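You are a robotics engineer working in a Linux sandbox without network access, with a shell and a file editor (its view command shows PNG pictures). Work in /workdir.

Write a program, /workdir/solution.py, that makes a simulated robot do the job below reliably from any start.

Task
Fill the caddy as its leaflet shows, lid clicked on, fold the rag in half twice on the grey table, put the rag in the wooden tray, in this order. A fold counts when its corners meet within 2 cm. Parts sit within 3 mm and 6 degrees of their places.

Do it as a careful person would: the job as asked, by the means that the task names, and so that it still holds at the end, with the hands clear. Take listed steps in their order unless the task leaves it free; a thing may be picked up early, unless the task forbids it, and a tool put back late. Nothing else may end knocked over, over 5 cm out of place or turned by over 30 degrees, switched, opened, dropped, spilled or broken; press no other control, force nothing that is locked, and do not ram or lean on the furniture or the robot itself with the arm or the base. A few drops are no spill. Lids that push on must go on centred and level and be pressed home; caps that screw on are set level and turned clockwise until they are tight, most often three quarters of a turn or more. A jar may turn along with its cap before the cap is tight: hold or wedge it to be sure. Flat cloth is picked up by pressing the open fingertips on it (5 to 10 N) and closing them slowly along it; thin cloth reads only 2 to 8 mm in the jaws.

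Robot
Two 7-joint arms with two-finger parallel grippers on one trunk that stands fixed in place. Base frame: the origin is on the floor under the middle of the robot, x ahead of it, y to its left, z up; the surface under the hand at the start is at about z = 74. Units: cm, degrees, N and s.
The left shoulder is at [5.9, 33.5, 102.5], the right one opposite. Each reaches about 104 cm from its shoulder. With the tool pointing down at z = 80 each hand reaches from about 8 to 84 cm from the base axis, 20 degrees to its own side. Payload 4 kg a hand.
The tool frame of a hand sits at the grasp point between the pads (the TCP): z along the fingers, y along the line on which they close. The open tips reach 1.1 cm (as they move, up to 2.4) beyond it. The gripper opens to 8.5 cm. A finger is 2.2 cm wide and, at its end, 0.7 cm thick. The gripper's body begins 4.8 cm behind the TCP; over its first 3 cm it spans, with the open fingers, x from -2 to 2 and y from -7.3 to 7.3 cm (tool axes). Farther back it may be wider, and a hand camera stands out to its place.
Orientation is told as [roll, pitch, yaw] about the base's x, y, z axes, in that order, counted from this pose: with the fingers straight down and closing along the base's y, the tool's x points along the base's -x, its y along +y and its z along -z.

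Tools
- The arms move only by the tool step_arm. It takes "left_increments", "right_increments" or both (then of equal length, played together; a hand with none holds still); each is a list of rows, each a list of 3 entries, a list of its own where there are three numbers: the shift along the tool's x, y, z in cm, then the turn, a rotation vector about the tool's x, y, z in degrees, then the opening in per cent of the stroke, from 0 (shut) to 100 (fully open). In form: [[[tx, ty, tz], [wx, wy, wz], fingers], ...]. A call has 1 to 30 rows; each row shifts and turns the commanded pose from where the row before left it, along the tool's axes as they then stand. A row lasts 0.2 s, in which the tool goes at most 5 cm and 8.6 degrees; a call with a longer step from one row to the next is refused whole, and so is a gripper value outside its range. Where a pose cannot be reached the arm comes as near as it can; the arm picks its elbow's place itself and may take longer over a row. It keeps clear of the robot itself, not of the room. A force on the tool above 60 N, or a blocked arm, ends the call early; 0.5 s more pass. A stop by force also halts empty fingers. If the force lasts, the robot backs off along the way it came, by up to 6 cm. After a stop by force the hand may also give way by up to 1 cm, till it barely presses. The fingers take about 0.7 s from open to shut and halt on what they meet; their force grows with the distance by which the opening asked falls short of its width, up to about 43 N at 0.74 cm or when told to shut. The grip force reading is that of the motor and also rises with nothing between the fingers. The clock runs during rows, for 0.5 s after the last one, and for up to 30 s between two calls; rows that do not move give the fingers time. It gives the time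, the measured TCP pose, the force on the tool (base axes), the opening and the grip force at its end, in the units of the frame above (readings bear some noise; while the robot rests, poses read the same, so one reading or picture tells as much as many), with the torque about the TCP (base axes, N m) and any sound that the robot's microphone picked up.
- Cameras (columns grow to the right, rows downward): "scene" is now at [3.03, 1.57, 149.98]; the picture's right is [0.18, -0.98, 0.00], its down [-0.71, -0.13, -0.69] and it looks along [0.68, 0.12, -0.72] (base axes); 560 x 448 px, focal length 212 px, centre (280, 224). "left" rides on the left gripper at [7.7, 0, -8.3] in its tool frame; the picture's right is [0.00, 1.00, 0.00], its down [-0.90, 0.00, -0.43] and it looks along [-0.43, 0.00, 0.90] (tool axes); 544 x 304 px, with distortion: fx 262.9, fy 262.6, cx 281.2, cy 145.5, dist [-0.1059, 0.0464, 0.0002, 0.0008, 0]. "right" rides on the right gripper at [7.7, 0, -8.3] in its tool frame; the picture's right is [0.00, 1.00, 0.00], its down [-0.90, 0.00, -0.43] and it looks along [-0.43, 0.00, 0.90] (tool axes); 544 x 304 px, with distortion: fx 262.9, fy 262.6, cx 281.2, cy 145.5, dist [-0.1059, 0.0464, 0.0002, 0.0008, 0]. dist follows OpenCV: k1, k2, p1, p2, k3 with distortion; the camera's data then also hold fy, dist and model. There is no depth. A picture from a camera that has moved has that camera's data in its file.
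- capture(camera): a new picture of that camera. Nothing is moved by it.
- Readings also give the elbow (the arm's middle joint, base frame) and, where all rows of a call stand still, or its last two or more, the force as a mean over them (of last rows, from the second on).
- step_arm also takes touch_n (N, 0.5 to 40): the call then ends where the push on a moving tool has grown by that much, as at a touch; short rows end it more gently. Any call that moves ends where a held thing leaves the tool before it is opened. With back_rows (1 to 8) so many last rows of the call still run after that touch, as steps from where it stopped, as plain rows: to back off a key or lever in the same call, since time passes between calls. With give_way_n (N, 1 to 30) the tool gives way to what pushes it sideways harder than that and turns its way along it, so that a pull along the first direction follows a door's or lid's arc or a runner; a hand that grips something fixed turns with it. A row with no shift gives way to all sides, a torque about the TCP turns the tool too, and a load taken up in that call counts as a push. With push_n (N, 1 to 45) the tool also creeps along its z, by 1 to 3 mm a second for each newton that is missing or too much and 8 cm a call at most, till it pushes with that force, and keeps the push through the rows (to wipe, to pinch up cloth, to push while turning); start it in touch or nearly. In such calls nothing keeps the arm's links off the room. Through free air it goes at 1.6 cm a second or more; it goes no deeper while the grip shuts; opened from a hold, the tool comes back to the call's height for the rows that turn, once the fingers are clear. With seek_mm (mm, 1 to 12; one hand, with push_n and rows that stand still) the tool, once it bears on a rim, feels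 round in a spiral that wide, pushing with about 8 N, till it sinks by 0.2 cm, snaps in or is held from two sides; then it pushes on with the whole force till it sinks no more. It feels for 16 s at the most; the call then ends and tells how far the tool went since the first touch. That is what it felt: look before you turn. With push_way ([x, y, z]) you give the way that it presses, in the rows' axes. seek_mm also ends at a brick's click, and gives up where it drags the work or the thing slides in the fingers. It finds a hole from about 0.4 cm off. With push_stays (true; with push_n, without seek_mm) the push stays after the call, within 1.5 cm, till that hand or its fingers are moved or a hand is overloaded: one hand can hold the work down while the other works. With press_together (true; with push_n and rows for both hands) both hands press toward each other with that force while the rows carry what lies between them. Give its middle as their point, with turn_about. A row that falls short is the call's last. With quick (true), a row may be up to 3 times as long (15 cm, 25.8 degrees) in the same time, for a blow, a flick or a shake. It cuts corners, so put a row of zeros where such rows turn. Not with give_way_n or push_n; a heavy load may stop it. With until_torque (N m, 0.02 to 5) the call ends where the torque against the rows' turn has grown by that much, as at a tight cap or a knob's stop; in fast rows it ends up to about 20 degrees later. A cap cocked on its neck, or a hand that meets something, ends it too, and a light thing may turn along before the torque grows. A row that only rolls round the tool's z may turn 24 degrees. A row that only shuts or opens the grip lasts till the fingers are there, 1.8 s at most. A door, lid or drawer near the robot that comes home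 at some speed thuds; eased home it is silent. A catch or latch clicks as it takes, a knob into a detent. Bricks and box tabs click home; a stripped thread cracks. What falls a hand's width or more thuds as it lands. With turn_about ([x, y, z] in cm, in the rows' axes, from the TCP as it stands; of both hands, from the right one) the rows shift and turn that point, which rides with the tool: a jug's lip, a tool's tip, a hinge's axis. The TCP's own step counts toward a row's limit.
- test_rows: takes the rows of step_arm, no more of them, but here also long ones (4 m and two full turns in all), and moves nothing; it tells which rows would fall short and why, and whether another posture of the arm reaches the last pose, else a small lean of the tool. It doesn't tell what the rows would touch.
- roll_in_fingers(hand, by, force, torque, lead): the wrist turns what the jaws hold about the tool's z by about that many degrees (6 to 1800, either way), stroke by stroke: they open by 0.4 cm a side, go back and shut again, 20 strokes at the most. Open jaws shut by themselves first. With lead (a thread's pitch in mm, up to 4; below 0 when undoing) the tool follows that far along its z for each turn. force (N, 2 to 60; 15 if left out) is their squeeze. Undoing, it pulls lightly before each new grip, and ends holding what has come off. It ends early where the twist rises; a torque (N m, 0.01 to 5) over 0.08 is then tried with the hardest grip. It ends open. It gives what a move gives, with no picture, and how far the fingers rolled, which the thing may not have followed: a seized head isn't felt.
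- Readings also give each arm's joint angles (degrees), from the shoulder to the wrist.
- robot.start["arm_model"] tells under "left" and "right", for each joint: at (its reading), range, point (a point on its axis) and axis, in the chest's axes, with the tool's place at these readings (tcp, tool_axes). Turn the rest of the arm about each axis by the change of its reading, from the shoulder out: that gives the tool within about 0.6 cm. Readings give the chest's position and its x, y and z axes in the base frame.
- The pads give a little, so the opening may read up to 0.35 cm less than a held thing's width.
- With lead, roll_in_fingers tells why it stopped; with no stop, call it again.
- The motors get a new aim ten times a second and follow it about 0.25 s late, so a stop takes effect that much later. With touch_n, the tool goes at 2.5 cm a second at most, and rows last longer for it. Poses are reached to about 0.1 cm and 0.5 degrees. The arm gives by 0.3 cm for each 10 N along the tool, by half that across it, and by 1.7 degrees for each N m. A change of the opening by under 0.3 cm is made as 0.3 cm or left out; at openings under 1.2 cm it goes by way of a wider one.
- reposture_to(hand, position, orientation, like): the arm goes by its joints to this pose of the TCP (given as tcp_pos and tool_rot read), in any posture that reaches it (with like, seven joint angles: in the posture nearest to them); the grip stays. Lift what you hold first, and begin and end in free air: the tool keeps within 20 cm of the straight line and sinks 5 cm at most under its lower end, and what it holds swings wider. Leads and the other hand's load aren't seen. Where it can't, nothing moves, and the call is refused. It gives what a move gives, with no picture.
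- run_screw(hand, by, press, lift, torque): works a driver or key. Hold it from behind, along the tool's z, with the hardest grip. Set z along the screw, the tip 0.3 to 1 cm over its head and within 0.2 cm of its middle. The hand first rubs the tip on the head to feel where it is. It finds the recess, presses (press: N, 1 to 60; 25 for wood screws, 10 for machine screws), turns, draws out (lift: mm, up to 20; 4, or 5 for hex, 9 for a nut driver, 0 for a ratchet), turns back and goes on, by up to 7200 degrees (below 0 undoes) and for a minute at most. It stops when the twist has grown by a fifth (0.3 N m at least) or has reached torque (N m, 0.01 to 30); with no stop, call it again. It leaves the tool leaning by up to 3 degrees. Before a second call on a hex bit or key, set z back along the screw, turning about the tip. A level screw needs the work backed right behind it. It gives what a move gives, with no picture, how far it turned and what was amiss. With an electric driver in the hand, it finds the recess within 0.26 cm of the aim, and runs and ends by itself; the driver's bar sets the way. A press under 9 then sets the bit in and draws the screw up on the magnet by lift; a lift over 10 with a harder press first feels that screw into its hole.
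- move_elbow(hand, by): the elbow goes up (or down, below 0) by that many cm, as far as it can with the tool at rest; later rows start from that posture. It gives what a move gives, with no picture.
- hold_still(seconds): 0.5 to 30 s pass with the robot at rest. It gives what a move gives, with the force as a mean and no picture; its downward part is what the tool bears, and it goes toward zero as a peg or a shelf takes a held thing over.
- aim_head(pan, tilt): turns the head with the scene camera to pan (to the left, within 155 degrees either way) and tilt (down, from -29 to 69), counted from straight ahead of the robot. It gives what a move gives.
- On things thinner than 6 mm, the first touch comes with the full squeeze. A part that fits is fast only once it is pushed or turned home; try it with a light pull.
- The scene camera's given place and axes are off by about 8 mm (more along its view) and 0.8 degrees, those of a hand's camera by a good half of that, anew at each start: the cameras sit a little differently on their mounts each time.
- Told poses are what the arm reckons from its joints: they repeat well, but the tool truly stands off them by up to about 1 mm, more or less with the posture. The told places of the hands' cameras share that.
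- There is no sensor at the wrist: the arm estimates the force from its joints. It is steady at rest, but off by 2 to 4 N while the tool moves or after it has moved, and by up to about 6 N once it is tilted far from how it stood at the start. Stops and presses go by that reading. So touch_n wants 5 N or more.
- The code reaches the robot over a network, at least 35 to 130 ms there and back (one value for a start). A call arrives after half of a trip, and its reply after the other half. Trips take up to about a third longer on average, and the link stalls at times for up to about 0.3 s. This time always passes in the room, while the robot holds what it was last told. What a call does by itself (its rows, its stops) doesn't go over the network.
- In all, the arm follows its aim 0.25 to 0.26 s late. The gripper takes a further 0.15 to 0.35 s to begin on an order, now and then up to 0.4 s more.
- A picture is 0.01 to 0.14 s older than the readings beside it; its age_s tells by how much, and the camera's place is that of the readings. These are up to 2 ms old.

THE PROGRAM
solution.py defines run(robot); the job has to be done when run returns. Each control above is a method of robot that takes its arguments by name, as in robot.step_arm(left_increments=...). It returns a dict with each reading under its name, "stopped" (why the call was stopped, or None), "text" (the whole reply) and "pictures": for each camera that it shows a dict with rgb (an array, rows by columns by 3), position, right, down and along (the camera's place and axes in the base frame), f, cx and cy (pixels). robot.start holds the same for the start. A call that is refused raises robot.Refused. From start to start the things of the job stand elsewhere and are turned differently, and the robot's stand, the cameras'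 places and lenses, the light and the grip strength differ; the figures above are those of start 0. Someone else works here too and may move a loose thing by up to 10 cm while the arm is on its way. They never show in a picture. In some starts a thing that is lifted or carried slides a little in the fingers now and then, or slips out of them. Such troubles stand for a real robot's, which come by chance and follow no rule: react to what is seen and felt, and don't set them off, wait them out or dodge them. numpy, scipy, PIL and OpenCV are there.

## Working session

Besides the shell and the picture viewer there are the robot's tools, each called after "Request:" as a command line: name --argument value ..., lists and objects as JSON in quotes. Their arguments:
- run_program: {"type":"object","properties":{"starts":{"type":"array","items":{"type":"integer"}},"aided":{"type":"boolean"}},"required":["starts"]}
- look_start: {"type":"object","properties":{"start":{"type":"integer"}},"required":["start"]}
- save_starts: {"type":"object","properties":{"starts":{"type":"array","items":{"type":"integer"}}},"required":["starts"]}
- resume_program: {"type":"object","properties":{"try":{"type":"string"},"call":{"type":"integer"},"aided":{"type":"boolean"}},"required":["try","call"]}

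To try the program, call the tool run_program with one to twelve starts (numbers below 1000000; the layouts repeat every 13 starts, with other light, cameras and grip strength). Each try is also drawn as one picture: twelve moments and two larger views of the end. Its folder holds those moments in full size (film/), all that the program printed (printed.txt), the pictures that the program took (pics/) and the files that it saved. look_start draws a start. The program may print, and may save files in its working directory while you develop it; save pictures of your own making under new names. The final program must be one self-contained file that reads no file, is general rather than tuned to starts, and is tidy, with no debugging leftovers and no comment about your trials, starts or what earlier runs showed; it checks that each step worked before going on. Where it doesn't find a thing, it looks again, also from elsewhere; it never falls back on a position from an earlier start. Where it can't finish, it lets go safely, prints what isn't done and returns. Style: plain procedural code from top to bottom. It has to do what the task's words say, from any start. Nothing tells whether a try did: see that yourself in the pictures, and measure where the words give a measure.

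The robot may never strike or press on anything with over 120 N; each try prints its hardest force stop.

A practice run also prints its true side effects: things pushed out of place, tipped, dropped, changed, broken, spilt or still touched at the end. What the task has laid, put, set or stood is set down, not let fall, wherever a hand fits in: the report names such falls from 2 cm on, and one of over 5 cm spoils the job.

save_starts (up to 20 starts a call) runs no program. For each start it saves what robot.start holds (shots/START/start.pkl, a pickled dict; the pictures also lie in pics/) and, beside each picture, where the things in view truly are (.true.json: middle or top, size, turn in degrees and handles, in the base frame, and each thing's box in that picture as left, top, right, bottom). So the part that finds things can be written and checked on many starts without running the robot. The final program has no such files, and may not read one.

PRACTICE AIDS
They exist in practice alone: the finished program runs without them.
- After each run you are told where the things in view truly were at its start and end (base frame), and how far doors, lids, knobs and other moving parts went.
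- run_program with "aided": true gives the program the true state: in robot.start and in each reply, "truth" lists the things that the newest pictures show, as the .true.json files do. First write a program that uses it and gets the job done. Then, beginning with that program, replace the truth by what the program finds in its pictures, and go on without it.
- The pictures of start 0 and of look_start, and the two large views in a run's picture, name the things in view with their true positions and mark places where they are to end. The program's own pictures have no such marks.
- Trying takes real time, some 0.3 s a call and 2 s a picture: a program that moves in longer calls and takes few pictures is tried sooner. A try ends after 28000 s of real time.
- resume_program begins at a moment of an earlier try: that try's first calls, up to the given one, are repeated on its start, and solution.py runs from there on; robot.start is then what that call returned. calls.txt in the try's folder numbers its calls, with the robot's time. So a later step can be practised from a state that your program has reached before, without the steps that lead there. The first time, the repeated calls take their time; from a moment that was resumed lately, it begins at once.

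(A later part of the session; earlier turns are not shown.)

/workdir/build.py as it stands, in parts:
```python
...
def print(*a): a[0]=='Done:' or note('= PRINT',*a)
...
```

Request:
run_program --starts '[104,105,106,107,108,109,110,111,112,113]' --aided false

```text
start 104: the program ran to its end; ended at 354 s after 181 calls; force stops 0; side effects: none; picture: runs/054_start104/film.png
truly, at the start (base frame, cm): paste caddy middle [49.2, -24.7, 75.4], turned -88.0 degrees; paste jar middle [71.3, -11.2, 77.0], turned 64.0 degrees; sponge damper middle [70.8, -19.3, 75.7], turned -79.0 degrees; round brush middle [60.2, -26.9, 75.9], turned -76.0 degrees; jar lid middle [80.4, -25.3, 74.7], turned -108.0 degrees; rag middle [59.5, 10.2, 74.1], its own corners [[44.0, 29.0, 74.1], [44.1, -7.2, 74.1], [74.1, -8.0, 74.1], [74.0, 28.2, 74.3]], 100% lying open; grey table top [70.3, 11.0, 74.0], turned -90.0 degrees; wooden tray top [59.3, 46.5, 74.5], turned -90.0 degrees; brush rest middle [59.7, -25.4, 74.9], turned -76.0 degrees; wooden tray middle [59.3, 46.5, 75.5], turned -90.0 degrees; leaflet middle [88.9, 11.3, 87.3], turned -91.0 degrees
truly, at the end (base frame, cm): paste caddy middle [49.3, -24.6, 75.4], turned -89.0 degrees; paste jar middle [51.2, -19.6, 78.0], turned -87.0 degrees; sponge damper middle [51.4, -29.5, 76.7], turned -49.0 degrees; round brush middle [45.8, -24.9, 76.6], turned -88.0 degrees; jar lid middle [51.2, -19.6, 80.8], turned -99.0 degrees; rag middle [58.6, 46.5, 75.1], its own corners [[49.4, 39.4, 74.9], [50.2, 39.8, 74.6], [49.3, 40.3, 74.6], [49.8, 40.5, 74.8]], 25% lying open; grey table top [70.3, 11.0, 74.0], turned -90.0 degrees; wooden tray top [59.3, 46.5, 74.5], turned -90.0 degrees;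 brush rest middle [59.7, -25.4, 74.9], turned -76.0 degrees
truly, parts that move: light switch rocker turns from -7 (shut) to 7 (open) degrees: 7 at the start, 7 to 7 on the way, 7 at the end
Done: filling the caddy
Done: the first fold
Done: the second fold
Done: putting the rag in the tray

start 105: the program ran to its end; ended at 520 s after 274 calls; force stops 0; side effects: none; picture: runs/054_start105/film.png
truly, at the start (base frame, cm): paste caddy middle [46.6, -33.9, 75.4], turned 108.0 degrees; paste jar middle [66.6, -29.0, 77.0], turned 3.0 degrees; sponge damper middle [69.1, -40.0, 75.7], turned -18.0 degrees; round brush middle [59.5, -38.6, 75.9], turned -86.0 degrees; jar lid middle [70.6, -48.4, 74.7], turned 173.0 degrees; rag middle [56.9, -2.7, 74.1], its own corners [[40.3, 15.1, 74.1], [42.6, -21.0, 74.1], [72.6, -20.0, 74.1], [70.3, 16.2, 74.3]], 100% lying open; grey table top [65.3, -4.0, 74.0], turned -90.0 degrees; wooden tray top [54.3, 31.5, 74.5], turned -90.0 degrees; brush rest middle [59.2, -37.1, 74.9], turned -86.0 degrees; wooden tray middle [54.3, 31.5, 75.5], turned -90.0 degrees; leaflet middle [83.3, -3.4, 87.3], turned -89.0 degrees
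truly, at the end (base frame, cm): paste caddy middle [46.7, -33.9, 75.4], turned 108.0 degrees; paste jar middle [46.4, -39.2, 78.0], turned 109.0 degrees; sponge damper middle [43.2, -29.8, 76.7], turned -39.0 degrees; round brush middle [49.9, -32.8, 76.6], turned 108.0 degrees; jar lid middle [46.4, -39.2, 80.8], turned -167.0 degrees; rag middle [54.1, 31.9, 75.0], its own corners [[44.6, 25.4, 75.0], [45.8, 25.1, 74.6], [44.9, 25.7, 74.7], [45.4, 25.5, 74.9]], 25% lying open; grey table top [65.3, -4.0, 74.0], turned -90.0 degrees; wooden tray top [54.3, 31.5, 74.5], turned -90.0 degrees; brush rest middle [59.2, -37.1, 74.9], turned -86.0 degrees; wooden tray middle [54.3, 31.5, 75.5], turned -90.0 degrees
truly, parts that move: light switch rocker turns from -7 (shut) to 7 (open) degrees: 7 at the start, 7 to 7 on the way, 7 at the end
Trying again: stopped in row 5 (right hand): the held thing left the tool; the commanded pose is now the measured one
Trying again: the jar is not where it was seen
Done: filling the caddy
Done: the first fold
Done: the second fold
Done: putting the rag in the tray

start 106: the program ran to its end; ended at 399 s after 201 calls; force stops 0; side effects: none; picture: runs/054_start106/film.png
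truly, at the start (base frame, cm): paste caddy middle [48.2, -24.2, 75.4], turned -96.0 degrees; paste jar middle [66.5, -21.1, 77.0], turned 37.0 degrees; sponge damper middle [75.7, -18.0, 75.7], turned 22.0 degrees; round brush middle [59.0, -21.1, 75.9], turned -84.0 degrees; jar lid middle [76.2, -33.6, 74.7], turned 78.0 degrees; rag middle [54.5, 4.2, 74.1], its own corners [[40.5, 24.2, 74.1], [37.7, -12.0, 74.1], [67.6, -15.1, 74.1], [70.4, 21.0, 74.3]], 100% lying open; grey table top [65.3, 6.0, 74.0], turned -90.0 degrees; wooden tray top [54.3, 41.5, 74.5], turned -90.0 degrees; brush rest middle [58.6, -19.6, 74.9], turned -84.0 degrees
truly, at the end (base frame, cm): paste caddy middle [48.2, -24.1, 75.4], turned -96.0 degrees; paste jar middle [50.7, -19.3, 78.0], turned -96.0 degrees; sponge damper middle [49.7, -29.3, 76.7], turned 92.0 degrees; round brush middle [44.9, -23.7, 76.6], turned -96.0 degrees; jar lid middle [50.7, -19.3, 80.8], turned 98.0 degrees; rag middle [53.6, 41.8, 75.0], its own corners [[44.0, 35.4, 75.0], [45.1, 35.3, 74.6], [44.2, 35.9, 74.8], [44.7, 35.7, 74.9]], 25% lying open; grey table top [65.3, 6.0, 74.0], turned -90.0 degrees; wooden tray top [54.3, 41.5, 74.5], turned -90.0 degrees; brush rest middle [58.6, -19.6, 74.9], turned -84.0 degrees; wooden tray middle [54.3, 41.5, 75.5], turned -90.0 degrees
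Trying again: the jar is not where it was seen
Done: filling the caddy
Done: the first fold
Done: the second fold
Done: putting the rag in the tray

start 107: the program ran to its end; ended at 298 s after 174 calls; force stops 0; side effects: none; picture: runs/054_start107/film.png
truly, at the start (base frame, cm): paste caddy middle [45.9, -30.1, 75.4], turned -63.0 degrees; paste jar middle [67.7, -31.6, 77.0], turned 69.0 degrees; sponge damper middle [80.6, -36.9, 75.7], turned -163.0 degrees; round brush middle [60.0, -30.7, 75.9], turned -80.0 degrees; jar lid middle [69.1, -44.3, 74.7], turned 120.0 degrees; rag middle [56.0, 3.4, 74.1], its own corners [[40.9, 22.5, 74.1], [40.2, -13.7, 74.1], [70.2, -15.1, 74.1], [70.9, 21.1, 74.3]], 100% lying open; grey table top [65.3, 1.0, 74.0], turned -90.0 degrees; wooden tray top [54.3, 36.5, 74.5], turned -90.0 degrees; brush rest middle [59.6, -29.3, 74.9], turned -80.0 degrees; wooden tray middle [54.3, 36.5, 75.5], turned -90.0 degrees; leaflet middle [83.9, 7.4, 87.3], turned -91.0 degrees
truly, at the end (base frame, cm): paste caddy middle [46.6, -29.8, 75.4], turned -66.0 degrees; paste jar middle [47.2, -24.4, 78.7], turned -91.0 degrees; sponge damper middle [80.6, -36.9, 75.7], turned -163.0 degrees; round brush middle [60.0, -30.7, 75.9], turned -80.0 degrees; jar lid middle [69.1, -44.3, 74.7], turned 120.0 degrees; rag middle [56.0, 3.4, 74.1], its own corners [[40.9, 22.5, 74.1], [40.2, -13.7, 74.1], [70.2, -15.1, 74.1], [70.9, 21.1, 74.3]], 100% lying open; grey table top [65.3, 1.0, 74.0], turned -90.0 degrees; wooden tray top [54.3, 36.5, 74.5], turned -90.0 degrees; brush rest middle [59.6, -29.3, 74.9], turned -80.0 degrees; wooden tray middle [54.3, 36.5, 75.5], turned -90.0 degrees
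Trying again: stopped in row 4 (right hand): the held thing left the tool; the commanded pose is now the measured one
Trying again: the jaws missed the jar
Trying again: the jar is not where it was seen
Trying again: the jar is not where it was seen
Trying again: the jar is not where it was seen
Trying again: the jar is not where it was seen
Stopped: the jar is not in its place. Not done: filling the caddy, the first fold, the second fold, putting the rag in the tray

start 108: the program ran to its end; ended at 479 s after 263 calls; force stops 0; side effects: none; picture: runs/054_start108/film.png
truly, at the start (base frame, cm): paste caddy middle [37.7, -38.2, 75.4], turned 91.0 degrees; paste jar middle [52.9, -26.2, 77.0], turned 166.0 degrees; sponge damper middle [58.3, -37.6, 75.7], turned -145.0 degrees; round brush middle [50.0, -41.5, 75.9], turned -89.0 degrees; jar lid middle [68.3, -46.8, 74.7], turned -25.0 degrees; rag middle [51.4, -1.0, 74.1], its own corners [[34.8, 16.9, 74.1], [37.0, -19.3, 74.1], [67.1, -18.3, 74.1], [64.8, 17.8, 74.3]], 100% lying open; grey table top [60.3, -4.0, 74.0], turned -90.0 degrees; wooden tray top [49.3, 31.5, 74.5], turned -90.0 degrees; brush rest middle [49.8, -40.0, 74.9], turned -89.0 degrees; leaflet middle [78.1, 3.1, 87.3], turned -92.0 degrees; wooden tray middle [49.3, 31.5, 75.5], turned -90.0 degrees
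truly, at the end (base frame, cm): paste caddy middle [37.9, -38.1, 75.4], turned 92.0 degrees; paste jar middle [36.1, -43.2, 78.0], turned 92.0 degrees; sponge damper middle [35.7, -33.2, 76.7], turned 171.0 degrees; round brush middle [41.2, -37.8, 76.6], turned 92.0 degrees; jar lid middle [36.1, -43.2, 80.8], turned -35.0 degrees; rag middle [49.1, 31.7, 75.0], its own corners [[39.8, 25.1, 75.0], [40.4, 25.1, 74.6], [39.7, 25.4, 74.6], [40.5, 25.5, 74.9]], 26% lying open; grey table top [60.3, -4.0, 74.0], turned -90.0 degrees; wooden tray top [49.3, 31.5, 74.5], turned -90.0 degrees; brush rest middle [49.8, -40.0, 74.9], turned -89.0 degrees; wooden tray middle [49.3, 31.5, 75.5], turned -90.0 degrees
truly, parts that move: light switch rocker turns from -7 (shut) to 7 (open) degrees: 7 at the start, 7 to 7 on the way, 7 at the end
Trying again: the jaws missed the jar
Trying again: stopped in row 5 (right hand): the held thing left the tool; the commanded pose is now the measured one
Done: filling the caddy
Done: the first fold
Done: the second fold
Done: putting the rag in the tray

start 109: the program ran to its end; ended at 570 s after 320 calls; force stops 0; side effects: none; picture: runs/054_start109/film.png
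truly, at the start (base frame, cm): paste caddy middle [40.8, -48.3, 75.4], turned -2.0 degrees; paste jar middle [63.2, -32.7, 77.0], turned -65.0 degrees; sponge damper middle [71.5, -43.1, 75.7], turned 75.0 degrees; round brush middle [56.2, -37.5, 75.9], turned -87.0 degrees; jar lid middle [55.1, -50.5, 74.7], turned -12.0 degrees; rag middle [49.8, -7.5, 74.1], its own corners [[31.1, 8.1, 74.1], [37.8, -27.5, 74.1], [67.5, -22.7, 74.1], [60.8, 12.9, 74.3]], 100% lying open; grey table top [60.3, -4.0, 74.0], turned -90.0 degrees; wooden tray top [49.3, 31.5, 74.5], turned -90.0 degrees; brush rest middle [56.0, -36.0, 74.9], turned -87.0 degrees
truly, at the end (base frame, cm): paste caddy middle [40.8, -48.3, 75.4], turned -2.0 degrees; paste jar middle [35.9, -46.1, 78.0], turned -1.0 degrees; sponge damper middle [45.9, -46.5, 76.7], turned 65.0 degrees; round brush middle [40.9, -51.7, 76.6], turned -2.0 degrees; jar lid middle [35.9, -46.1, 80.8], turned 107.0 degrees; rag middle [49.2, 31.8, 75.0], its own corners [[40.0, 25.2, 75.0], [40.4, 25.5, 74.6], [39.6, 25.7, 74.7], [40.6, 25.7, 74.9]], 26% lying open; grey table top [60.3, -4.0, 74.0], turned -90.0 degrees; wooden tray top [49.3, 31.5, 74.5], turned -90.0 degrees; brush rest middle [56.1, -36.0, 74.9], turned -87.0 degrees; wooden tray middle [49.3, 31.5, 75.5], turned -90.0 degrees
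truly, parts that move: light switch rocker turns from -7 (shut) to 7 (open) degrees: 7 at the start, 7 to 7 on the way, 7 at the end
Trying again: the jar is not where it was seen
Trying again: the fingers met something beside the jar
Trying again: stopped in row 10 (right hand): the held thing left the tool; the commanded pose is now the measured one
Done: filling the caddy
Done: the first fold
Done: the second fold
Done: putting the rag in the tray

start 110: the program ran to its end; ended at 344 s after 180 calls; force stops 0; side effects: none; picture: runs/054_start110/film.png
truly, at the start (base frame, cm): paste caddy middle [34.9, -36.4, 75.4], turned -76.0 degrees; paste jar middle [56.5, -43.9, 77.0], turned 159.0 degrees; sponge damper middle [48.9, -49.3, 75.7], turned 84.0 degrees; round brush middle [51.8, -30.7, 75.9], turned -109.0 degrees; jar lid middle [70.3, -31.9, 74.7], turned -17.0 degrees; rag middle [46.5, -6.0, 74.1], its own corners [[30.4, 12.3, 74.1], [31.6, -23.9, 74.1], [61.6, -23.8, 74.1], [60.4, 12.5, 74.3]], 100% lying open; grey table top [55.3, -4.0, 74.0], turned -90.0 degrees; wooden tray top [44.3, 31.5, 74.5], turned -90.0 degrees; leaflet middle [72.6, 1.4, 87.3], turned -87.0 degrees; brush rest middle [52.1, -29.2, 74.9], turned -109.0 degrees; wooden tray middle [44.3, 31.5, 75.5], turned -90.0 degrees
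truly, at the end (base frame, cm): paste caddy middle [35.0, -36.3, 75.4], turned -76.0 degrees; paste jar middle [35.7, -30.9, 78.0], turned -77.0 degrees; sponge damper middle [38.2, -40.8, 76.7], turned 74.0 degrees; round brush middle [31.8, -37.3, 76.6], turned -75.0 degrees; jar lid middle [35.7, -30.9, 80.8], turned 74.0 degrees; rag middle [43.7, 31.9, 75.1], its own corners [[35.3, 24.1, 74.9], [35.7, 25.1, 74.6], [34.8, 25.0, 74.8], [35.7, 24.8, 74.8]], 26% lying open; grey table top [55.3, -4.0, 74.0], turned -90.0 degrees; wooden tray top [44.3, 31.5, 74.5], turned -90.0 degrees; wooden tray middle [44.3, 31.5, 75.5], turned -90.0 degrees; brush rest middle [52.1, -29.2, 74.9], turned -109.0 degrees
truly, parts that move: light switch rocker turns from -7 (shut) to 7 (open) degrees: 7 at the start, 7 to 7 on the way, 7 at the end
Done: filling the caddy
Done: the first fold
Done: the second fold
Done: putting the rag in the tray

start 111: the program ran to its end; ended at 420 s after 223 calls; force stops 0; side effects: none; picture: runs/054_start111/film.png
truly, at the start (base frame, cm): paste caddy middle [42.2, -37.1, 75.4], turned -98.0 degrees; paste jar middle [69.2, -37.2, 77.0], turned -102.0 degrees; sponge damper middle [78.5, -35.5, 75.7], turned 82.0 degrees; round brush middle [60.6, -34.1, 75.9], turned -71.0 degrees; jar lid middle [68.1, -47.2, 74.7], turned -97.0 degrees; rag middle [50.2, -5.3, 74.1], its own corners [[36.8, 15.0, 74.1], [33.0, -21.0, 74.1], [62.8, -24.9, 74.1], [66.5, 11.0, 74.3]], 100% lying open; grey table top [60.3, -4.0, 74.0], turned -90.0 degrees; wooden tray top [49.3, 31.5, 74.5], turned -90.0 degrees; brush rest middle [59.9, -32.8, 74.9], turned -71.0 degrees; leaflet middle [77.3, -3.6, 87.3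], turned -91.0 degrees
truly, at the end (base frame, cm): paste caddy middle [42.4, -37.2, 75.4], turned -98.0 degrees; paste jar middle [45.2, -32.5, 78.0], turned -98.0 degrees; sponge damper middle [43.7, -42.4, 76.7], turned 32.0 degrees; round brush middle [39.0, -36.7, 76.6], turned -98.0 degrees; jar lid middle [45.2, -32.5, 80.8], turned -87.0 degrees; rag middle [49.1, 31.7, 75.0], its own corners [[39.5, 24.9, 74.9], [40.5, 25.5, 74.6], [39.7, 25.8, 74.7], [40.2, 25.7, 74.9]], 26% lying open; grey table top [60.3, -4.0, 74.0], turned -90.0 degrees; wooden tray top [49.3, 31.5, 74.5], turned -90.0 degrees; wooden tray middle [49.3, 31.5, 75.5], turned -90.0 degrees; brush rest middle [60.0, -32.7, 74.9], turned -71.0 degrees
truly, parts that move: light switch rocker turns from -7 (shut) to 7 (open) degrees: 7 at the start, 7 to 7 on the way, 7 at the end
Trying again: the jaws missed the damper
Done: filling the caddy
Done: the first fold
Done: the second fold
Done: putting the rag in the tray

start 112: the program ran to its end; ended at 424 s after 229 calls; force stops 0; side effects: none; picture: runs/054_start112/film.png
truly, at the start (base frame, cm): paste caddy middle [46.1, -33.7, 75.4], turned 92.0 degrees; paste jar middle [72.5, -23.9, 77.0], turned 106.0 degrees; sponge damper middle [58.5, -22.7, 75.7], turned -50.0 degrees; round brush middle [64.3, -35.4, 75.9], turned -94.0 degrees; jar lid middle [85.3, -22.6, 74.7], turned 16.0 degrees; rag middle [56.3, 2.5, 74.1], its own corners [[40.9, 21.4, 74.1], [40.8, -14.8, 74.1], [70.8, -15.8, 74.1], [70.9, 20.4, 74.3]], 100% lying open; grey table top [65.3, 1.0, 74.0], turned -90.0 degrees; wooden tray top [54.3, 36.5, 74.5], turned -90.0 degrees; brush rest middle [64.3, -33.9, 74.9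], turned -94.0 degrees
truly, at the end (base frame, cm): paste caddy middle [46.1, -33.7, 75.4], turned 92.0 degrees; paste jar middle [44.3, -38.8, 78.0], turned 93.0 degrees; sponge damper middle [44.0, -28.8, 76.7], turned -9.0 degrees; round brush middle [49.5, -33.6, 76.6], turned 92.0 degrees; jar lid middle [44.3, -38.8, 80.8], turned 30.0 degrees; rag middle [54.2, 37.0, 75.0], its own corners [[45.0, 29.9, 75.0], [46.1, 29.9, 74.6], [45.2, 30.3, 74.7], [45.8, 30.2, 74.9]], 25% lying open; grey table top [65.3, 1.0, 74.0], turned -90.0 degrees; wooden tray top [54.3, 36.5, 74.5], turned -90.0 degrees; brush rest middle [64.3, -33.9, 74.9], turned -94.0 degrees; wooden tray middle [54.3, 36.5, 75.5], turned -90.0 degrees
Trying again: the jar is not where it was seen
Trying again: stopped in row 1 (right hand): the held thing left the tool; the commanded pose is now the measured one
Done: filling the caddy
Done: the first fold
Done: the second fold
Done: putting the rag in the tray

start 113: the program ran to its end; ended at 384 s after 200 calls; force stops 0; side effects: none; picture: runs/054_start113/film.png
truly, at the start (base frame, cm): paste caddy middle [47.0, -28.0, 75.4], turned -72.0 degrees; paste jar middle [75.1, -22.7, 77.0], turned -108.0 degrees; sponge damper middle [66.7, -17.1, 75.7], turned -170.0 degrees; round brush middle [63.6, -31.2, 75.9], turned -125.0 degrees; jar lid middle [80.5, -33.9, 74.7], turned -42.0 degrees; rag middle [55.8, 8.2, 74.1], its own corners [[39.7, 26.5, 74.1], [40.9, -9.7, 74.1], [71.0, -9.5, 74.1], [69.8, 26.6, 74.3]], 100% lying open; grey table top [65.3, 6.0, 74.0], turned -90.0 degrees; wooden tray top [54.3, 41.5, 74.5], turned -90.0 degrees; brush rest middle [64.3, -29.9, 74.9], turned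 -125.0 degrees
truly, at the end (base frame, cm): paste caddy middle [47.1, -27.9, 75.4], turned -72.0 degrees; paste jar middle [47.5, -22.5, 78.0], turned -72.0 degrees; sponge damper middle [50.5, -32.0, 76.7], turned -80.0 degrees; round brush middle [43.8, -29.0, 76.6], turned -72.0 degrees; jar lid middle [47.5, -22.5, 80.8], turned -32.0 degrees; rag middle [54.3, 41.5, 75.2], its own corners [[45.0, 35.0, 75.0], [45.7, 34.8, 74.6], [45.0, 35.3, 74.7], [45.7, 35.3, 74.9]], 24% lying open; grey table top [65.3, 6.0, 74.0], turned -90.0 degrees; wooden tray top [54.3, 41.5, 74.5], turned -90.0 degrees; brush rest middle [64.3, -30.0, 74.9], turned -125.0 degrees; wooden tray middle [54.3, 41.5, 75.5], turned -90.0 degrees
Trying again: the jar is not where it was seen
Done: filling the caddy
Done: the first fold
Done: the second fold
Done: putting the rag in the tray
```

```bash
cd /workdir && cat > score.py <<'E'
import sys,numpy as np
# rows: start | caddy x y yaw | jar x y yaw | damper x y | brush x y yaw | corners x y *4
for l in sys.stdin:
    if not l.strip(): continue
    k,c,j,d,b,r=[np.array(p.split(),float) for p in l.split('|')]
    a=np.radians(c[2]);R=np.array([[np.cos(a),np.sin(a)],[-np.sin(a),np.cos(a)]])
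    e=[np.linalg.norm(R@(p[:2]-c[:2])-q) for p,q in((j,(-5,2)),(d,(5,2)),(b,(0,-3.4)))];r=r.reshape(4,2)
    print(int(k[0]),'jar %.2f damper %.2f brush %.2f'%tuple(e),'yaw',j[2]-c[2],b[2]-c[2],'gap %.1f'%max(np.linalg.norm(p-q) for p in r for q in r))
E
python3 score.py <<'E'
104|49.3 -24.6 -89|51.2 -19.6 -87|51.4 -29.5|45.8 -24.9 -88|49.4 39.4 50.2 39.8 49.3 40.3 49.8 40.5
105|46.7 -33.9 108|46.4 -39.2 109|43.2 -29.8|49.9 -32.8 108|44.6 25.4 45.8 25.1 44.9 25.7 45.4 25.5
106|48.2 -24.1 -96|50.7 -19.3 -96|49.7 -29.3|44.9 -23.7 -96|44.0 35.4 45.1 35.3 44.2 35.9 44.7 35.7
108|37.9 -38.1 92|36.1 -43.2 92|35.7 -33.2|41.2 -37.8 92|39.8 25.1 40.4 25.1 39.7 25.4 40.5 25.5
109|40.8 -48.3 -2|35.9 -46.1 -1|45.9 -46.5|40.9 -51.7 -2|40.0 25.2 40.4 25.5 39.6 25.7 40.6 25.7
110|35.0 -36.3 -76|35.7 -30.9 -77|38.2 -40.8|31.8 -37.3 -75|35.3 24.1 35.7 25.1 34.8 25.0 35.7 24.8
111|42.4 -37.2 -98|45.2 -32.5 -98|43.7 -42.4|39.0 -36.7 -98|39.5 24.9 40.5 25.5 39.7 25.8 40.2 25.7
112|46.1 -33.7 92|44.3 -38.8 93|44.0 -28.8|49.5 -33.6 92|45.0 29.9 46.1 29.9 45.2 30.3 45.8 30.2
113|47.1 -27.9 -72|47.5 -22.5 -72|50.5 -32.0|43.8 -29.0 -72|45.0 35.0 45.7 34.8 45.0 35.3 45.7 35.3
E
ls runs/054_start107/pics | grep png | tr '\n' ' '; cut -c1-150 runs/054_start107/calls.txt | sed -n '36,110p'
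```

```text
104 jar 0.04 damper 0.07 brush 0.26 yaw 2.0 1.0 gap 1.2
105 jar 0.09 damper 0.06 brush 0.06 yaw 1.0 0.0 gap 1.2
106 jar 0.04 damper 0.04 brush 0.09 yaw 0.0 0.0 gap 1.1
108 jar 0.04 damper 0.04 brush 0.21 yaw 0.0 0.0 gap 0.8
109 jar 0.04 damper 0.04 brush 0.22 yaw 1.0 0.0 gap 1.0
110 jar 0.07 damper 0.14 brush 0.20 yaw -1.0 1.0 gap 1.1
111 jar 0.13 damper 0.03 brush 0.04 yaw 0.0 0.0 gap 1.2
112 jar 0.04 damper 0.08 brush 0.02 yaw 1.0 0.0 gap 1.1
113 jar 0.05 damper 0.06 brush 0.08 yaw 0.0 0.0 gap 0.9
000_left.png 000_right.png 000_scene.png 006_scene.png 009_right.png 013_right.png 017_right.png 020_right.png 024_right.png 028_right.png 033_right.png 037_right.png 046_right.png 054_right.png 061_right.png 066_right.png 071_right.png 074_right.png 079_right.png 083_right.png 097_right.png 101_right.png 104_right.png 108_right.png 121_right.png 125_right.png 128_right.png 132_right.png 135_right.png 143_right.png 146_right.png 150_right.png 153_right.png 156_right.png 164_right.png 167_right.png 171_right.png 174_right.png 177_right.png 185_right.png 188_right.png 191_right.png 195_right.png 198_right.png 36 71.1 s capture
37 72.5 s step_arm
38 73.2 s step_arm
39 75.1 s step_arm
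40 76.2 s step_arm
41 77.2 s step_arm
42 78.2 s hold_still
43 78.3 s capture
44 83.0 s step_arm
45 84.5 s step_arm
46 85.7 s step_arm
47 86.8 s step_arm
48 87.9 s hold_still
49 87.9 s capture
50 94.5 s step_arm
51 95.8 s step_arm
52 96.8 s hold_still
53 96.8 s capture
54 103.4 s step_arm
55 105.4 s step_arm
56 106.4 s hold_still
57 106.5 s capture
58 107.6 s step_arm
59 108.7 s hold_still
60 108.7 s capture
61 115.3 s step_arm
62 116.2 s step_arm
63 117.3 s hold_still
64 117.3 s capture
65 121.4 s step_arm
66 122.4 s hold_still
67 122.5 s capture
68 123.5 s step_arm
69 125.8 s step_arm
70 128.4 s step_arm
71 129.5 s step_arm
72 130.7 s step_arm
73 132.7 s step_arm
74 134.3 s step_arm
75 136.0 s step_arm
76 138.2 s reposture_to
77 139.3 s step_arm
78 140.3 s hold_still
79 140.4 s capture
80 144.4 s step_arm
81 145.4 s hold_still
82 145.5 s capture
83 149.6 s step_arm
84 150.7 s hold_still
85 150.7 s capture
86 154.9 s step_arm
87 155.9 s hold_still
88 156.0 s capture
89 167.4 s step_arm
90 168.6 s step_arm
91 170.9 s step_arm
92 173.4 s step_arm
93 175.8 s step_arm
94 177.3 s step_arm
95 179.6 s step_arm
96 180.8 s reposture_to
97 182.1 s step_arm
98 183.1 s hold_still
99 183.1 s capture
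100 187.1 s step_arm
101 188.2 s hold_still
102 188.2 s capture
103 192.4 s step_arm
104 193.4 s hold_still
105 193.4 s capture
106 197.6 s step_arm
107 198.6 s hold_still
108 198.7 s capture
109 200.9 s step_arm
110 202.0 s hold_still
```

```bash
cd /workdir && wc -l solution.py src/*.py && ls runs | tail -15 && ls runs/054_start107/pics | tail -40 && cat runs/054_start107/printed.txt
```

```text
  1440 solution.py
    54 src/a_head.py
   143 src/b_motion.py
   198 src/c_camera.py
   204 src/d_find.py
   412 src/e_caddy.py
   412 src/f_rag.py
    53 src/y_debug.py
    53 src/z_run.py
  2969 total
051_start224
051_start225
051_start226
052_start86
053_start86
054_start104
054_start105
054_start106
054_start107
054_start108
054_start109
054_start110
054_start111
054_start112
054_start113
121_right.json
121_right.png
125_right.json
125_right.png
128_right.json
128_right.png
132_right.json
132_right.png
135_right.json
135_right.png
143_right.json
143_right.png
146_right.json
146_right.png
150_right.json
150_right.png
153_right.json
153_right.png
156_right.json
156_right.png
164_right.json
164_right.png
167_right.json
167_right.png
171_right.json
171_right.png
174_right.json
174_right.png
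177_right.json
177_right.png
185_right.json
185_right.png
188_right.json
188_right.png
191_right.json
191_right.png
195_right.json
195_right.png
198_right.json
198_right.png
Trying again: stopped in row 4 (right hand): the held thing left the tool; the commanded pose is now the measured one
Trying again: the jaws missed the jar
Trying again: the jar is not where it was seen
Trying again: the jar is not where it was seen
Trying again: the jar is not where it was seen
Trying again: the jar is not where it was seen
Stopped: the jar is not in its place. Not done: filling the caddy, the first fold, the second fold, putting the rag in the tray
```

```bash
cd /workdir && cat src/a_head.py src/b_motion.py src/c_camera.py
```

```text
"""Fill the paste caddy, fold the rag in half twice and lay it in the wooden tray.

The right hand's camera measures the things by fitting their outlines to its pictures.
Lengths are in cm and angles in degrees, in the robot's base frame.
"""
import re

import cv2
import numpy as np
from scipy.optimize import least_squares
from scipy.spatial.transform import Rotation

X, Y, Z = np.eye(3)
HANDS = ('left', 'right')
TABLE = 74.0
BENCH = 16.0                            # the x of the front of the robot's own stand
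SHOULDER = {'left': np.array([5.9, 33.5, 102.5]), 'right': np.array([5.9, -33.5, 102.5])}
WRIST = 30.9                            # from the TCP back to the wrist's centre
STROKE = 8.52                           # the jaws' widest opening
SHUT_TIPS = np.array([0, 0, 2.42])      # the shut fingertips, in tool axes
CAMERA = np.array([7.7, 0, -8.3])       # a hand's camera, in tool axes

state = {}


class Trouble(Exception):
    """A step cannot be finished."""


class Released(Trouble):
    """A move ended because something seemed to leave the jaws."""


def about(axis, angle):
    return Rotation.from_rotvec(np.asarray(axis, float) * np.radians(angle)).as_matrix()


def unit(v):
    return v / np.linalg.norm(v)


def flat(p):
    """The point on the table under p."""
    return np.array([p[0], p[1], TABLE])


def bearing(v):
    return np.degrees(np.arctan2(v[1], v[0]))


def wrap(angle):
    return (angle + 180) % 360 - 180


# ---------------------------------------------------------------- moving the arms

def pointing(yaw, pitch=0.0):
    """Tool axes with the fingers down; a pitch above 0 points them toward the camera's side."""
    return about(Z, yaw) @ about(Y, pitch) @ np.diag([-1.0, 1, -1])


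def tool(hand):
    """The TCP's place and axes."""
    turn = Rotation.from_euler('xyz', state['reply'][hand + '_tool_rot'], degrees=True)
    return np.array(state['reply'][hand + '_tcp_pos'], float), turn.as_matrix() @ pointing(0)


def width(hand):
    return state['reply'][hand + '_width']


def tip_length(opening):
    """How far the fingertips reach beyond the TCP at that opening."""
    return np.interp(opening, [0, 1.73, 3.44, 5.12, 6.84, STROKE], [2.42, 2.44, 2.33, 2.08, 1.68, 1.09])


def easy_yaw(hand, position):
    """The yaw that leaves the wrist's last joint in the middle of its range."""
    return 180 + bearing(position - SHOULDER[hand])


def attitude(hand, position, axes):
    """The tool's lean, as a rotation vector, and its yaw, counted within the wrist's range."""
    lean = np.degrees(np.cross(-Z, axes[:, 2]) / np.sinc(np.arccos(np.clip(-axes[2, 2], -1, 1)) / np.pi))
    yaw, middle = bearing(about(lean, -1) @ axes[:, 1]) - 90, easy_yaw(hand, position)
    return np.r_[lean, middle + wrap(yaw - middle)]


def stretch(hand, position, axes):
    """The distance from the shoulder to the wrist's centre."""
    return np.linalg.norm(position - WRIST * axes[:, 2] - SHOULDER[hand])


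def within_reach(hand, point, axes, offset=SHUT_TIPS):
    """The tool pose that has a point at this offset, leaned about that point as far as the arm needs."""
    for _ in range(120):
        length = stretch(hand, point - axes @ offset, axes)
        if 25.5 <= length <= 69:
            break
        to_point = axes @ (offset + WRIST * Z)
        axes = about(unit(np.cross(to_point, point - SHOULDER[hand])), 0.5 if length > 69 else -0.5) @ axes
    return point - axes @ offset, axes


def percent(opening):
    return float(np.clip(opening / STROKE * 100, 0, 100))


def play(rows, **options):
    """Plays each hand's rows; tells whether a touch, where one was asked for, ended them."""
    for first in range(0, len(next(iter(rows.values()))), 30):
        batch = {hand + '_increments': rows[hand][first:first + 30] for hand in rows}
        reply = state['reply'] = state['robot'].step_arm(**batch, **options)
        state['snapped'] = state['snapped'] or 'heard: snap' in reply['text']
        note_call(rows, options)  #dbg
        if reply['stopped'] and 'left the tool' in reply['stopped']:
            state['row'] = first + int((re.findall(r'row (\d+)', reply['stopped']) or [30])[0])
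            raise Released(reply['stopped'])
        if reply['stopped'] and {'touch_n', 'seek_mm'} & set(options):
            return True
        if reply['stopped'] or 'out of reach' in reply['text']:
            raise Trouble(reply['stopped'] or 'a pose is out of reach')
    return False


def move(paths, step=4.5, **options):
    """Leads each hand through its list of (position, axes, opening), the hands in step.

    A plain move that ends early though nothing was lost goes on from where it stopped.
    """
    rows, ends = {hand: [] for hand in paths}, [0]
    now = {hand: tool(hand) for hand in paths}
    for goals in zip(*paths.values()):
        legs = [[np.r_[p[0], attitude(hand, *p[:2])] for p in (now[hand], goal)] for hand, goal in zip(paths, goals)]
        count = 1 + int(max(max(np.linalg.norm((b - a)[:3]) / step,
                                (np.linalg.norm((b - a)[3:6]) + abs(b[6] - a[6])) / 8.4) for a, b in legs))
        ends.append(ends[-1] + count)
        for hand, goal, leg in zip(paths, goals, legs):
            state['opening'][hand] = goal[2]
            for between in np.linspace(*leg, count + 1)[1:]:
                position, axes = now[hand]
                now[hand] = between[:3], about(between[3:6], 1) @ pointing(between[6])
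                turn = Rotation.from_matrix(axes.T @ now[hand][1]).as_rotvec(degrees=True)
                rows[hand].append(np.round([axes.T @ (now[hand][0] - position), turn], 4).tolist() + [percent(goal[2])])
    try:
        return play(rows, **options)
    except Released:
        if options or state['taken'] or min(width(hand) for hand in paths) < 0.1:
            raise
        passed = np.searchsorted(ends[1:-1], state['row'])
        return move({hand: path[passed:] for hand, path in paths.items()}, step)


def shift(hand, by, step=4.5, **options):
    """Moves a hand in a straight line, with its axes and its opening kept."""
    position, axes = tool(hand)
    return move({hand: [(position + by, axes, state['opening'][hand])]}, step, **options)


def jaws(hands, openings, **options):
    """Takes the jaws through these openings, one a row, with the hands at rest."""
    state['opening'].update({hand: openings[-1] for hand in hands})
    try:
        play({hand: [[[0, 0, 0], [0, 0, 0], percent(opening)] for opening in openings] for hand in hands}, **options)
    except Released:
        if state['taken']:
            raise
        jaws(hands, openings[min(state['row'], len(openings) - 1):], **options)


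def unwind(hand, position, yaw=180):
    """Takes an arm by its joints to a plain posture: elbow up, fingers down."""
    side = 1 if hand == 'left' else -1
    swing, twist = -side * bearing(position - SHOULDER[hand]), side * (easy_yaw(hand, position) - yaw)
    try:
        state['reply'] = state['robot'].reposture_to(
            hand=hand, position=[float(p) for p in position], orientation=[0, 0, float(wrap(yaw))],
            like=[float(swing), 15, 0, 100, 0, 65, float(np.clip(twist, -170, 170))])
    except state['robot'].Refused:
        note('!! refused', hand, position)  #dbg
        move({hand: [(position, pointing(yaw), state['opening'][hand])]})
    if state['reply']['stopped']:
        raise Trouble(state['reply']['stopped'])


def wait(seconds):
    state['reply'] = state['robot'].hold_still(seconds=seconds)


def travel(position, axes, opening=None):
    """Takes the right hand to a pose by a way that passes over the low things."""
    opening = state['opening']['right'] if opening is None else opening
    here, axes_here = tool('right')
    rise = [(here + Z * (TABLE + 12 - here[2]), axes_here, state['opening']['right'])] if here[2] < TABLE + 12 else []
    move({'right': rise + [(position, axes, opening)]})


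# ---------------------------------------------------------------- pictures

CELL = 0.2      # the spacing of the grid on which pictures are redrawn from above


def neutral(rgb):
    """The tint that a camera gives to grey: the commonest one among the bright, pale pixels."""
    pixels = rgb.reshape(-1, 3).astype(float)
    pixels = pixels[(pixels.min(1) > 70) & (pixels.max(1) < 250)]
    tint = np.log(pixels[:, [0, 2]] / pixels[:, [1]])
    counts, bins, _ = np.histogram2d(*tint.T, bins=35, range=[[-0.35, 0.35]] * 2)
    peak = np.unravel_index(cv2.GaussianBlur(counts, (0, 0), 1).argmax(), counts.shape)
    red, blue = np.median(tint[np.abs(tint - bins[list(peak)] - 0.01).max(1) < 0.06], axis=0)
    return np.exp([red, 0, blue])


def develop(picture, camera):
    """A picture with its colours balanced and its camera's data as arrays."""
    if camera not in state['tint']:
        state['tint'][camera] = neutral(picture['rgb'])
    rgb = cv2.GaussianBlur((picture['rgb'] / state['tint'][camera]).astype(np.float32), (0, 0), 0.6)
    return {
        'camera': camera,
        'rgb': rgb,
        'position': np.array(picture['position'], float),
        'axes': np.array([picture['right'], picture['down'], picture['along']], float),
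        'lens': np.array([[picture['f'], 0, picture['cx']],
                          [0, picture.get('fy', picture['f']), picture['cy']], [0, 0, 1]]),
        'dist': np.array(picture.get('dist', np.zeros(5)), float),
    }


def capture(camera):
    """A picture taken with the robot at rest."""
    wait(0.5)
    reply = state['robot'].capture(camera=camera)
    note_picture(camera, reply)  #dbg
    return develop(reply['pictures'][camera], camera)


def mount(view, fix=None):
    """The camera's place and axes, corrected by its mounting error (shift, turn)."""
    fix = state['fix'][view['camera']] if fix is None else fix
    return view['position'] + fix[:3] @ view['axes'], about(fix[3:], 1) @ view['axes']


def to_pixels(view, points, fix=None):
    """Where points of the room show in a picture."""
    position, axes = mount(view, fix)
    local = (points - position) @ axes.T
    x, y = np.moveaxis(local[..., :2] / np.maximum(local[..., 2:], 0.1), -1, 0)
    k1, k2, p1, p2, k3 = view['dist']
    r = np.minimum(x * x + y * y, 3)
    gain = 1 + k1 * r + k2 * r ** 2 + k3 * r ** 3
    bent = np.stack([x * gain + 2 * p1 * x * y + p2 * (r + 2 * x * x),
                     y * gain + 2 * p2 * x * y + p1 * (r + 2 * y * y)], -1)
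    return bent * np.diag(view['lens'])[:2] + view['lens'][:2, 2]


def sample(view, pixels):
    """The colours at a grid of pixels; NaN outside the picture."""
    pixels = np.clip(pixels, -9, 9999).astype(np.float32)
    return cv2.remap(view['rgb'], pixels[..., 0], pixels[..., 1], cv2.INTER_LINEAR,
                     borderValue=(np.nan,) * 3)


def from_above(view, centre, half, height):
    """The picture redrawn on a level grid at that height over the table, and the grid."""
    ticks = np.arange(-half, half, CELL)
    grid = np.stack(np.meshgrid(centre[0] + ticks, centre[1] + ticks, [TABLE + height]), -1)[:, :, 0]
    return sample(view, to_pixels(view, grid)), grid


def is_colour(rgb, name):
    """Which of these colours belong to a named kind, by their tint; warm and white are judged against the table."""
    lifted = np.maximum(rgb, 0) + 10
    red, blue = np.log(lifted[..., 0] / lifted[..., 1]), np.log(lifted[..., 2] / lifted[..., 1])
    if name == 'wood':
        return (red > 0.14) & (red < 0.55) & (blue < -0.17)
    if name == 'beech':
        return (red > 0.02) & (red < 0.55) & (blue < -0.12)
    if name == 'red':
        return (red > 0.2) & (blue > -0.03 - 0.3 * red)
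    if name == 'orange':
        return (red > 0.2) & (red - blue > 0.7) & (blue < -0.3) & (rgb[..., 0] > 130 - 100 * (red - blue > 1.1))
    if name == 'green':
        return (red < -0.2) & (blue < 0.03)
    if name == 'blue':
        return (blue > 0.13) & (blue - red > 0.25)
    if name == 'cream':
        return (blue < -0.1) & (red > -0.03) & (red < 0.2)
    if name == 'sponge':
        return is_colour(rgb, 'green') | is_colour(rgb, 'orange')
    pale = (np.abs(red) < 0.17) & (blue < 0.17) & (blue > -0.45) & (rgb[..., 1] > 70)
    around = cv2.blur(np.where(pale[..., None], np.dstack([rgb[..., 0], red - blue, pale]), 0), (81, 81))
    light, warmth = np.moveaxis(around[..., :2] / (around[..., 2:] + 1e-6), -1, 0)
    if name == 'warm':
        return pale & (red - blue - warmth > 0.035)
    return pale & (rgb[..., 0] / (light + 1) + red - blue - warmth > 1.1)


# ---------------------------------------------------------------- fitting shapes to pictures

def turned(profile, x=0.0, y=0.0):
    """The points of a round shape, from its profile of (radius, height)."""
    angles = np.radians(np.arange(0, 360, 7.5))
    return np.array([[x + radius * np.cos(a), y + radius * np.sin(a), z] for radius, z in profile for a in angles])


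def box(length, width, low, high, x=0.0, y=0.0):
    return np.array([[x + i * length / 2, y + j * width / 2, z] for i in (-1, 1) for j in (-1, 1) for z in (low, high)])


def placed(points, pose):
    """Points of a shape at a pose: x, y, z, then roll, pitch, yaw."""
    return Rotation.from_euler('xyz', pose[3:], degrees=True).apply(points) + pose[:3]


def hull_points(view, shape, pose):
    """Points on the outline of a shape's convex pieces and round its holes, each with one just ahead of it."""
    pieces, solid = shape['pieces'] + shape.get('holes', []), len(shape['pieces'])
    corners = [to_pixels(view, placed(piece, pose)).astype(np.float32) for piece in pieces]
    hulls = [cv2.convexHull(c, clockwise=k >= solid, returnPoints=False).ravel() for k, c in enumerate(corners)]
    points, ahead = [pieces[0][0]], [pieces[0][0]]
    for k, (piece, c, hull) in enumerate(zip(pieces, corners, hulls)):
        others = [corners[m][hulls[m]] for m in range(solid) if m != k and k < solid]
        for i, j in zip(hull, np.roll(hull, -1)):
            if min(piece[i, 2], piece[j, 2]) < shape.get('shaded_below', -1):
                continue
            count = int(np.clip(np.linalg.norm(c[j] - c[i]) / 4, 1, 60))
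            for t in (np.arange(count) + 0.5) / count:
                if all(cv2.pointPolygonTest(o, (c[i] + t * (c[j] - c[i])).tolist(), True) < -1 for o in others):
                    points.append(piece[i] + t * (piece[j] - piece[i]))
                    ahead.append(points[-1] + 0.01 * (piece[j] - piece[i]))
    return np.array(points), np.array(ahead)


def outline(view, shape, pose):
    """Points on a shape's outline, or on its rim if it has one, with their outward normals in the picture."""
    if 'rim' in shape:
        points, ahead = shape['rim'][::5], np.roll(shape['rim'], -6, 0)[::5]
    else:
        points, ahead = hull_points(view, shape, pose)
    along = to_pixels(view, placed(ahead, pose)) - to_pixels(view, placed(points, pose))
    return points, along[:, ::-1] * [1, -1] / (np.linalg.norm(along, axis=1, keepdims=True) + 1e-9)


def find_edges(view, pixels, normals, contrast, reach):
    """The sharpest edge along each normal, within reach pixels; NaN where there is none.

    The contrast weighs red, green and blue so that the inside comes out higher; with None any edge counts.
    """
    steps = np.arange(-reach - 1.5, reach + 1.6, 0.5)
    rgb = sample(view, pixels[:, None] + steps[:, None] * normals[:, None])
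    change = rgb[:, :-4] - rgb[:, 4:]
    strength = np.linalg.norm(change, axis=2) if contrast is None else change @ contrast
    before, middle, after, steps = strength[:, :-2], strength[:, 1:-1], strength[:, 2:], steps[3:-3]
    peaks = np.where((middle >= before) & (middle > after), middle, 0)
    rows, best = np.arange(len(pixels)), (peaks / (1 + (steps / reach) ** 2)).argmax(1)
    a, b, c = before[rows, best], middle[rows, best], after[rows, best]
    return np.where(peaks[rows, best] > 7, steps[best] + 0.25 * (a - c) / np.minimum(a - 2 * b + c, -1e-6), np.nan)


def match(view, shape, pose, reach):
    """Pairs the outline with the edges in a picture; also gives the share of it in view that found one."""
    points, normals = outline(view, shape, pose)
    pixels = to_pixels(view, placed(points, pose))
    offset = find_edges(view, pixels, normals, shape['contrast'], reach)
    found = np.isfinite(offset)
    pairs = view, points[found], normals[found], ((pixels * normals).sum(1) + offset)[found]
    in_view = np.isfinite(sample(view, pixels[None])[0, :, 0]).sum()
    return pairs, np.sum(np.abs(offset[found]) < 1.3) / max(in_view, 0.4 * len(points))


def misses(pairs, pose, fix=None):
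    """By how many pixels the outline misses the edges paired with it."""
    view, points, normals, edges = pairs
    return (to_pixels(view, placed(points, pose), fix) * normals).sum(1) - edges


def solve(residuals, spread, scale):
    """The robust least-squares step, whose entries are expected within about spread."""
    def all_residuals(step):
        r = residuals(step * spread)
        return np.r_[r / np.sqrt(1 + (r / scale) ** 2 / 2), step]
    return least_squares(all_residuals, np.zeros(len(spread)), diff_step=1e-4, max_nfev=25).x * spread


def fit(views, shape, pose, freedom, reaches=(12, 6, 3, 2)):
    """Moves a pose along the rows of freedom till the outline fits; gives it with the share that fits."""
    for reach in reaches:
        pairs = [match(view, shape, pose, reach)[0] for view in views]
        step = solve(lambda s: np.concatenate([misses(p, pose + s @ freedom) for p in pairs]),
                     np.ones(len(freedom)), reach / 2)
        pose = pose + step @ freedom
    return pose, np.mean([match(view, shape, pose, 2)[1] for view in views])
```

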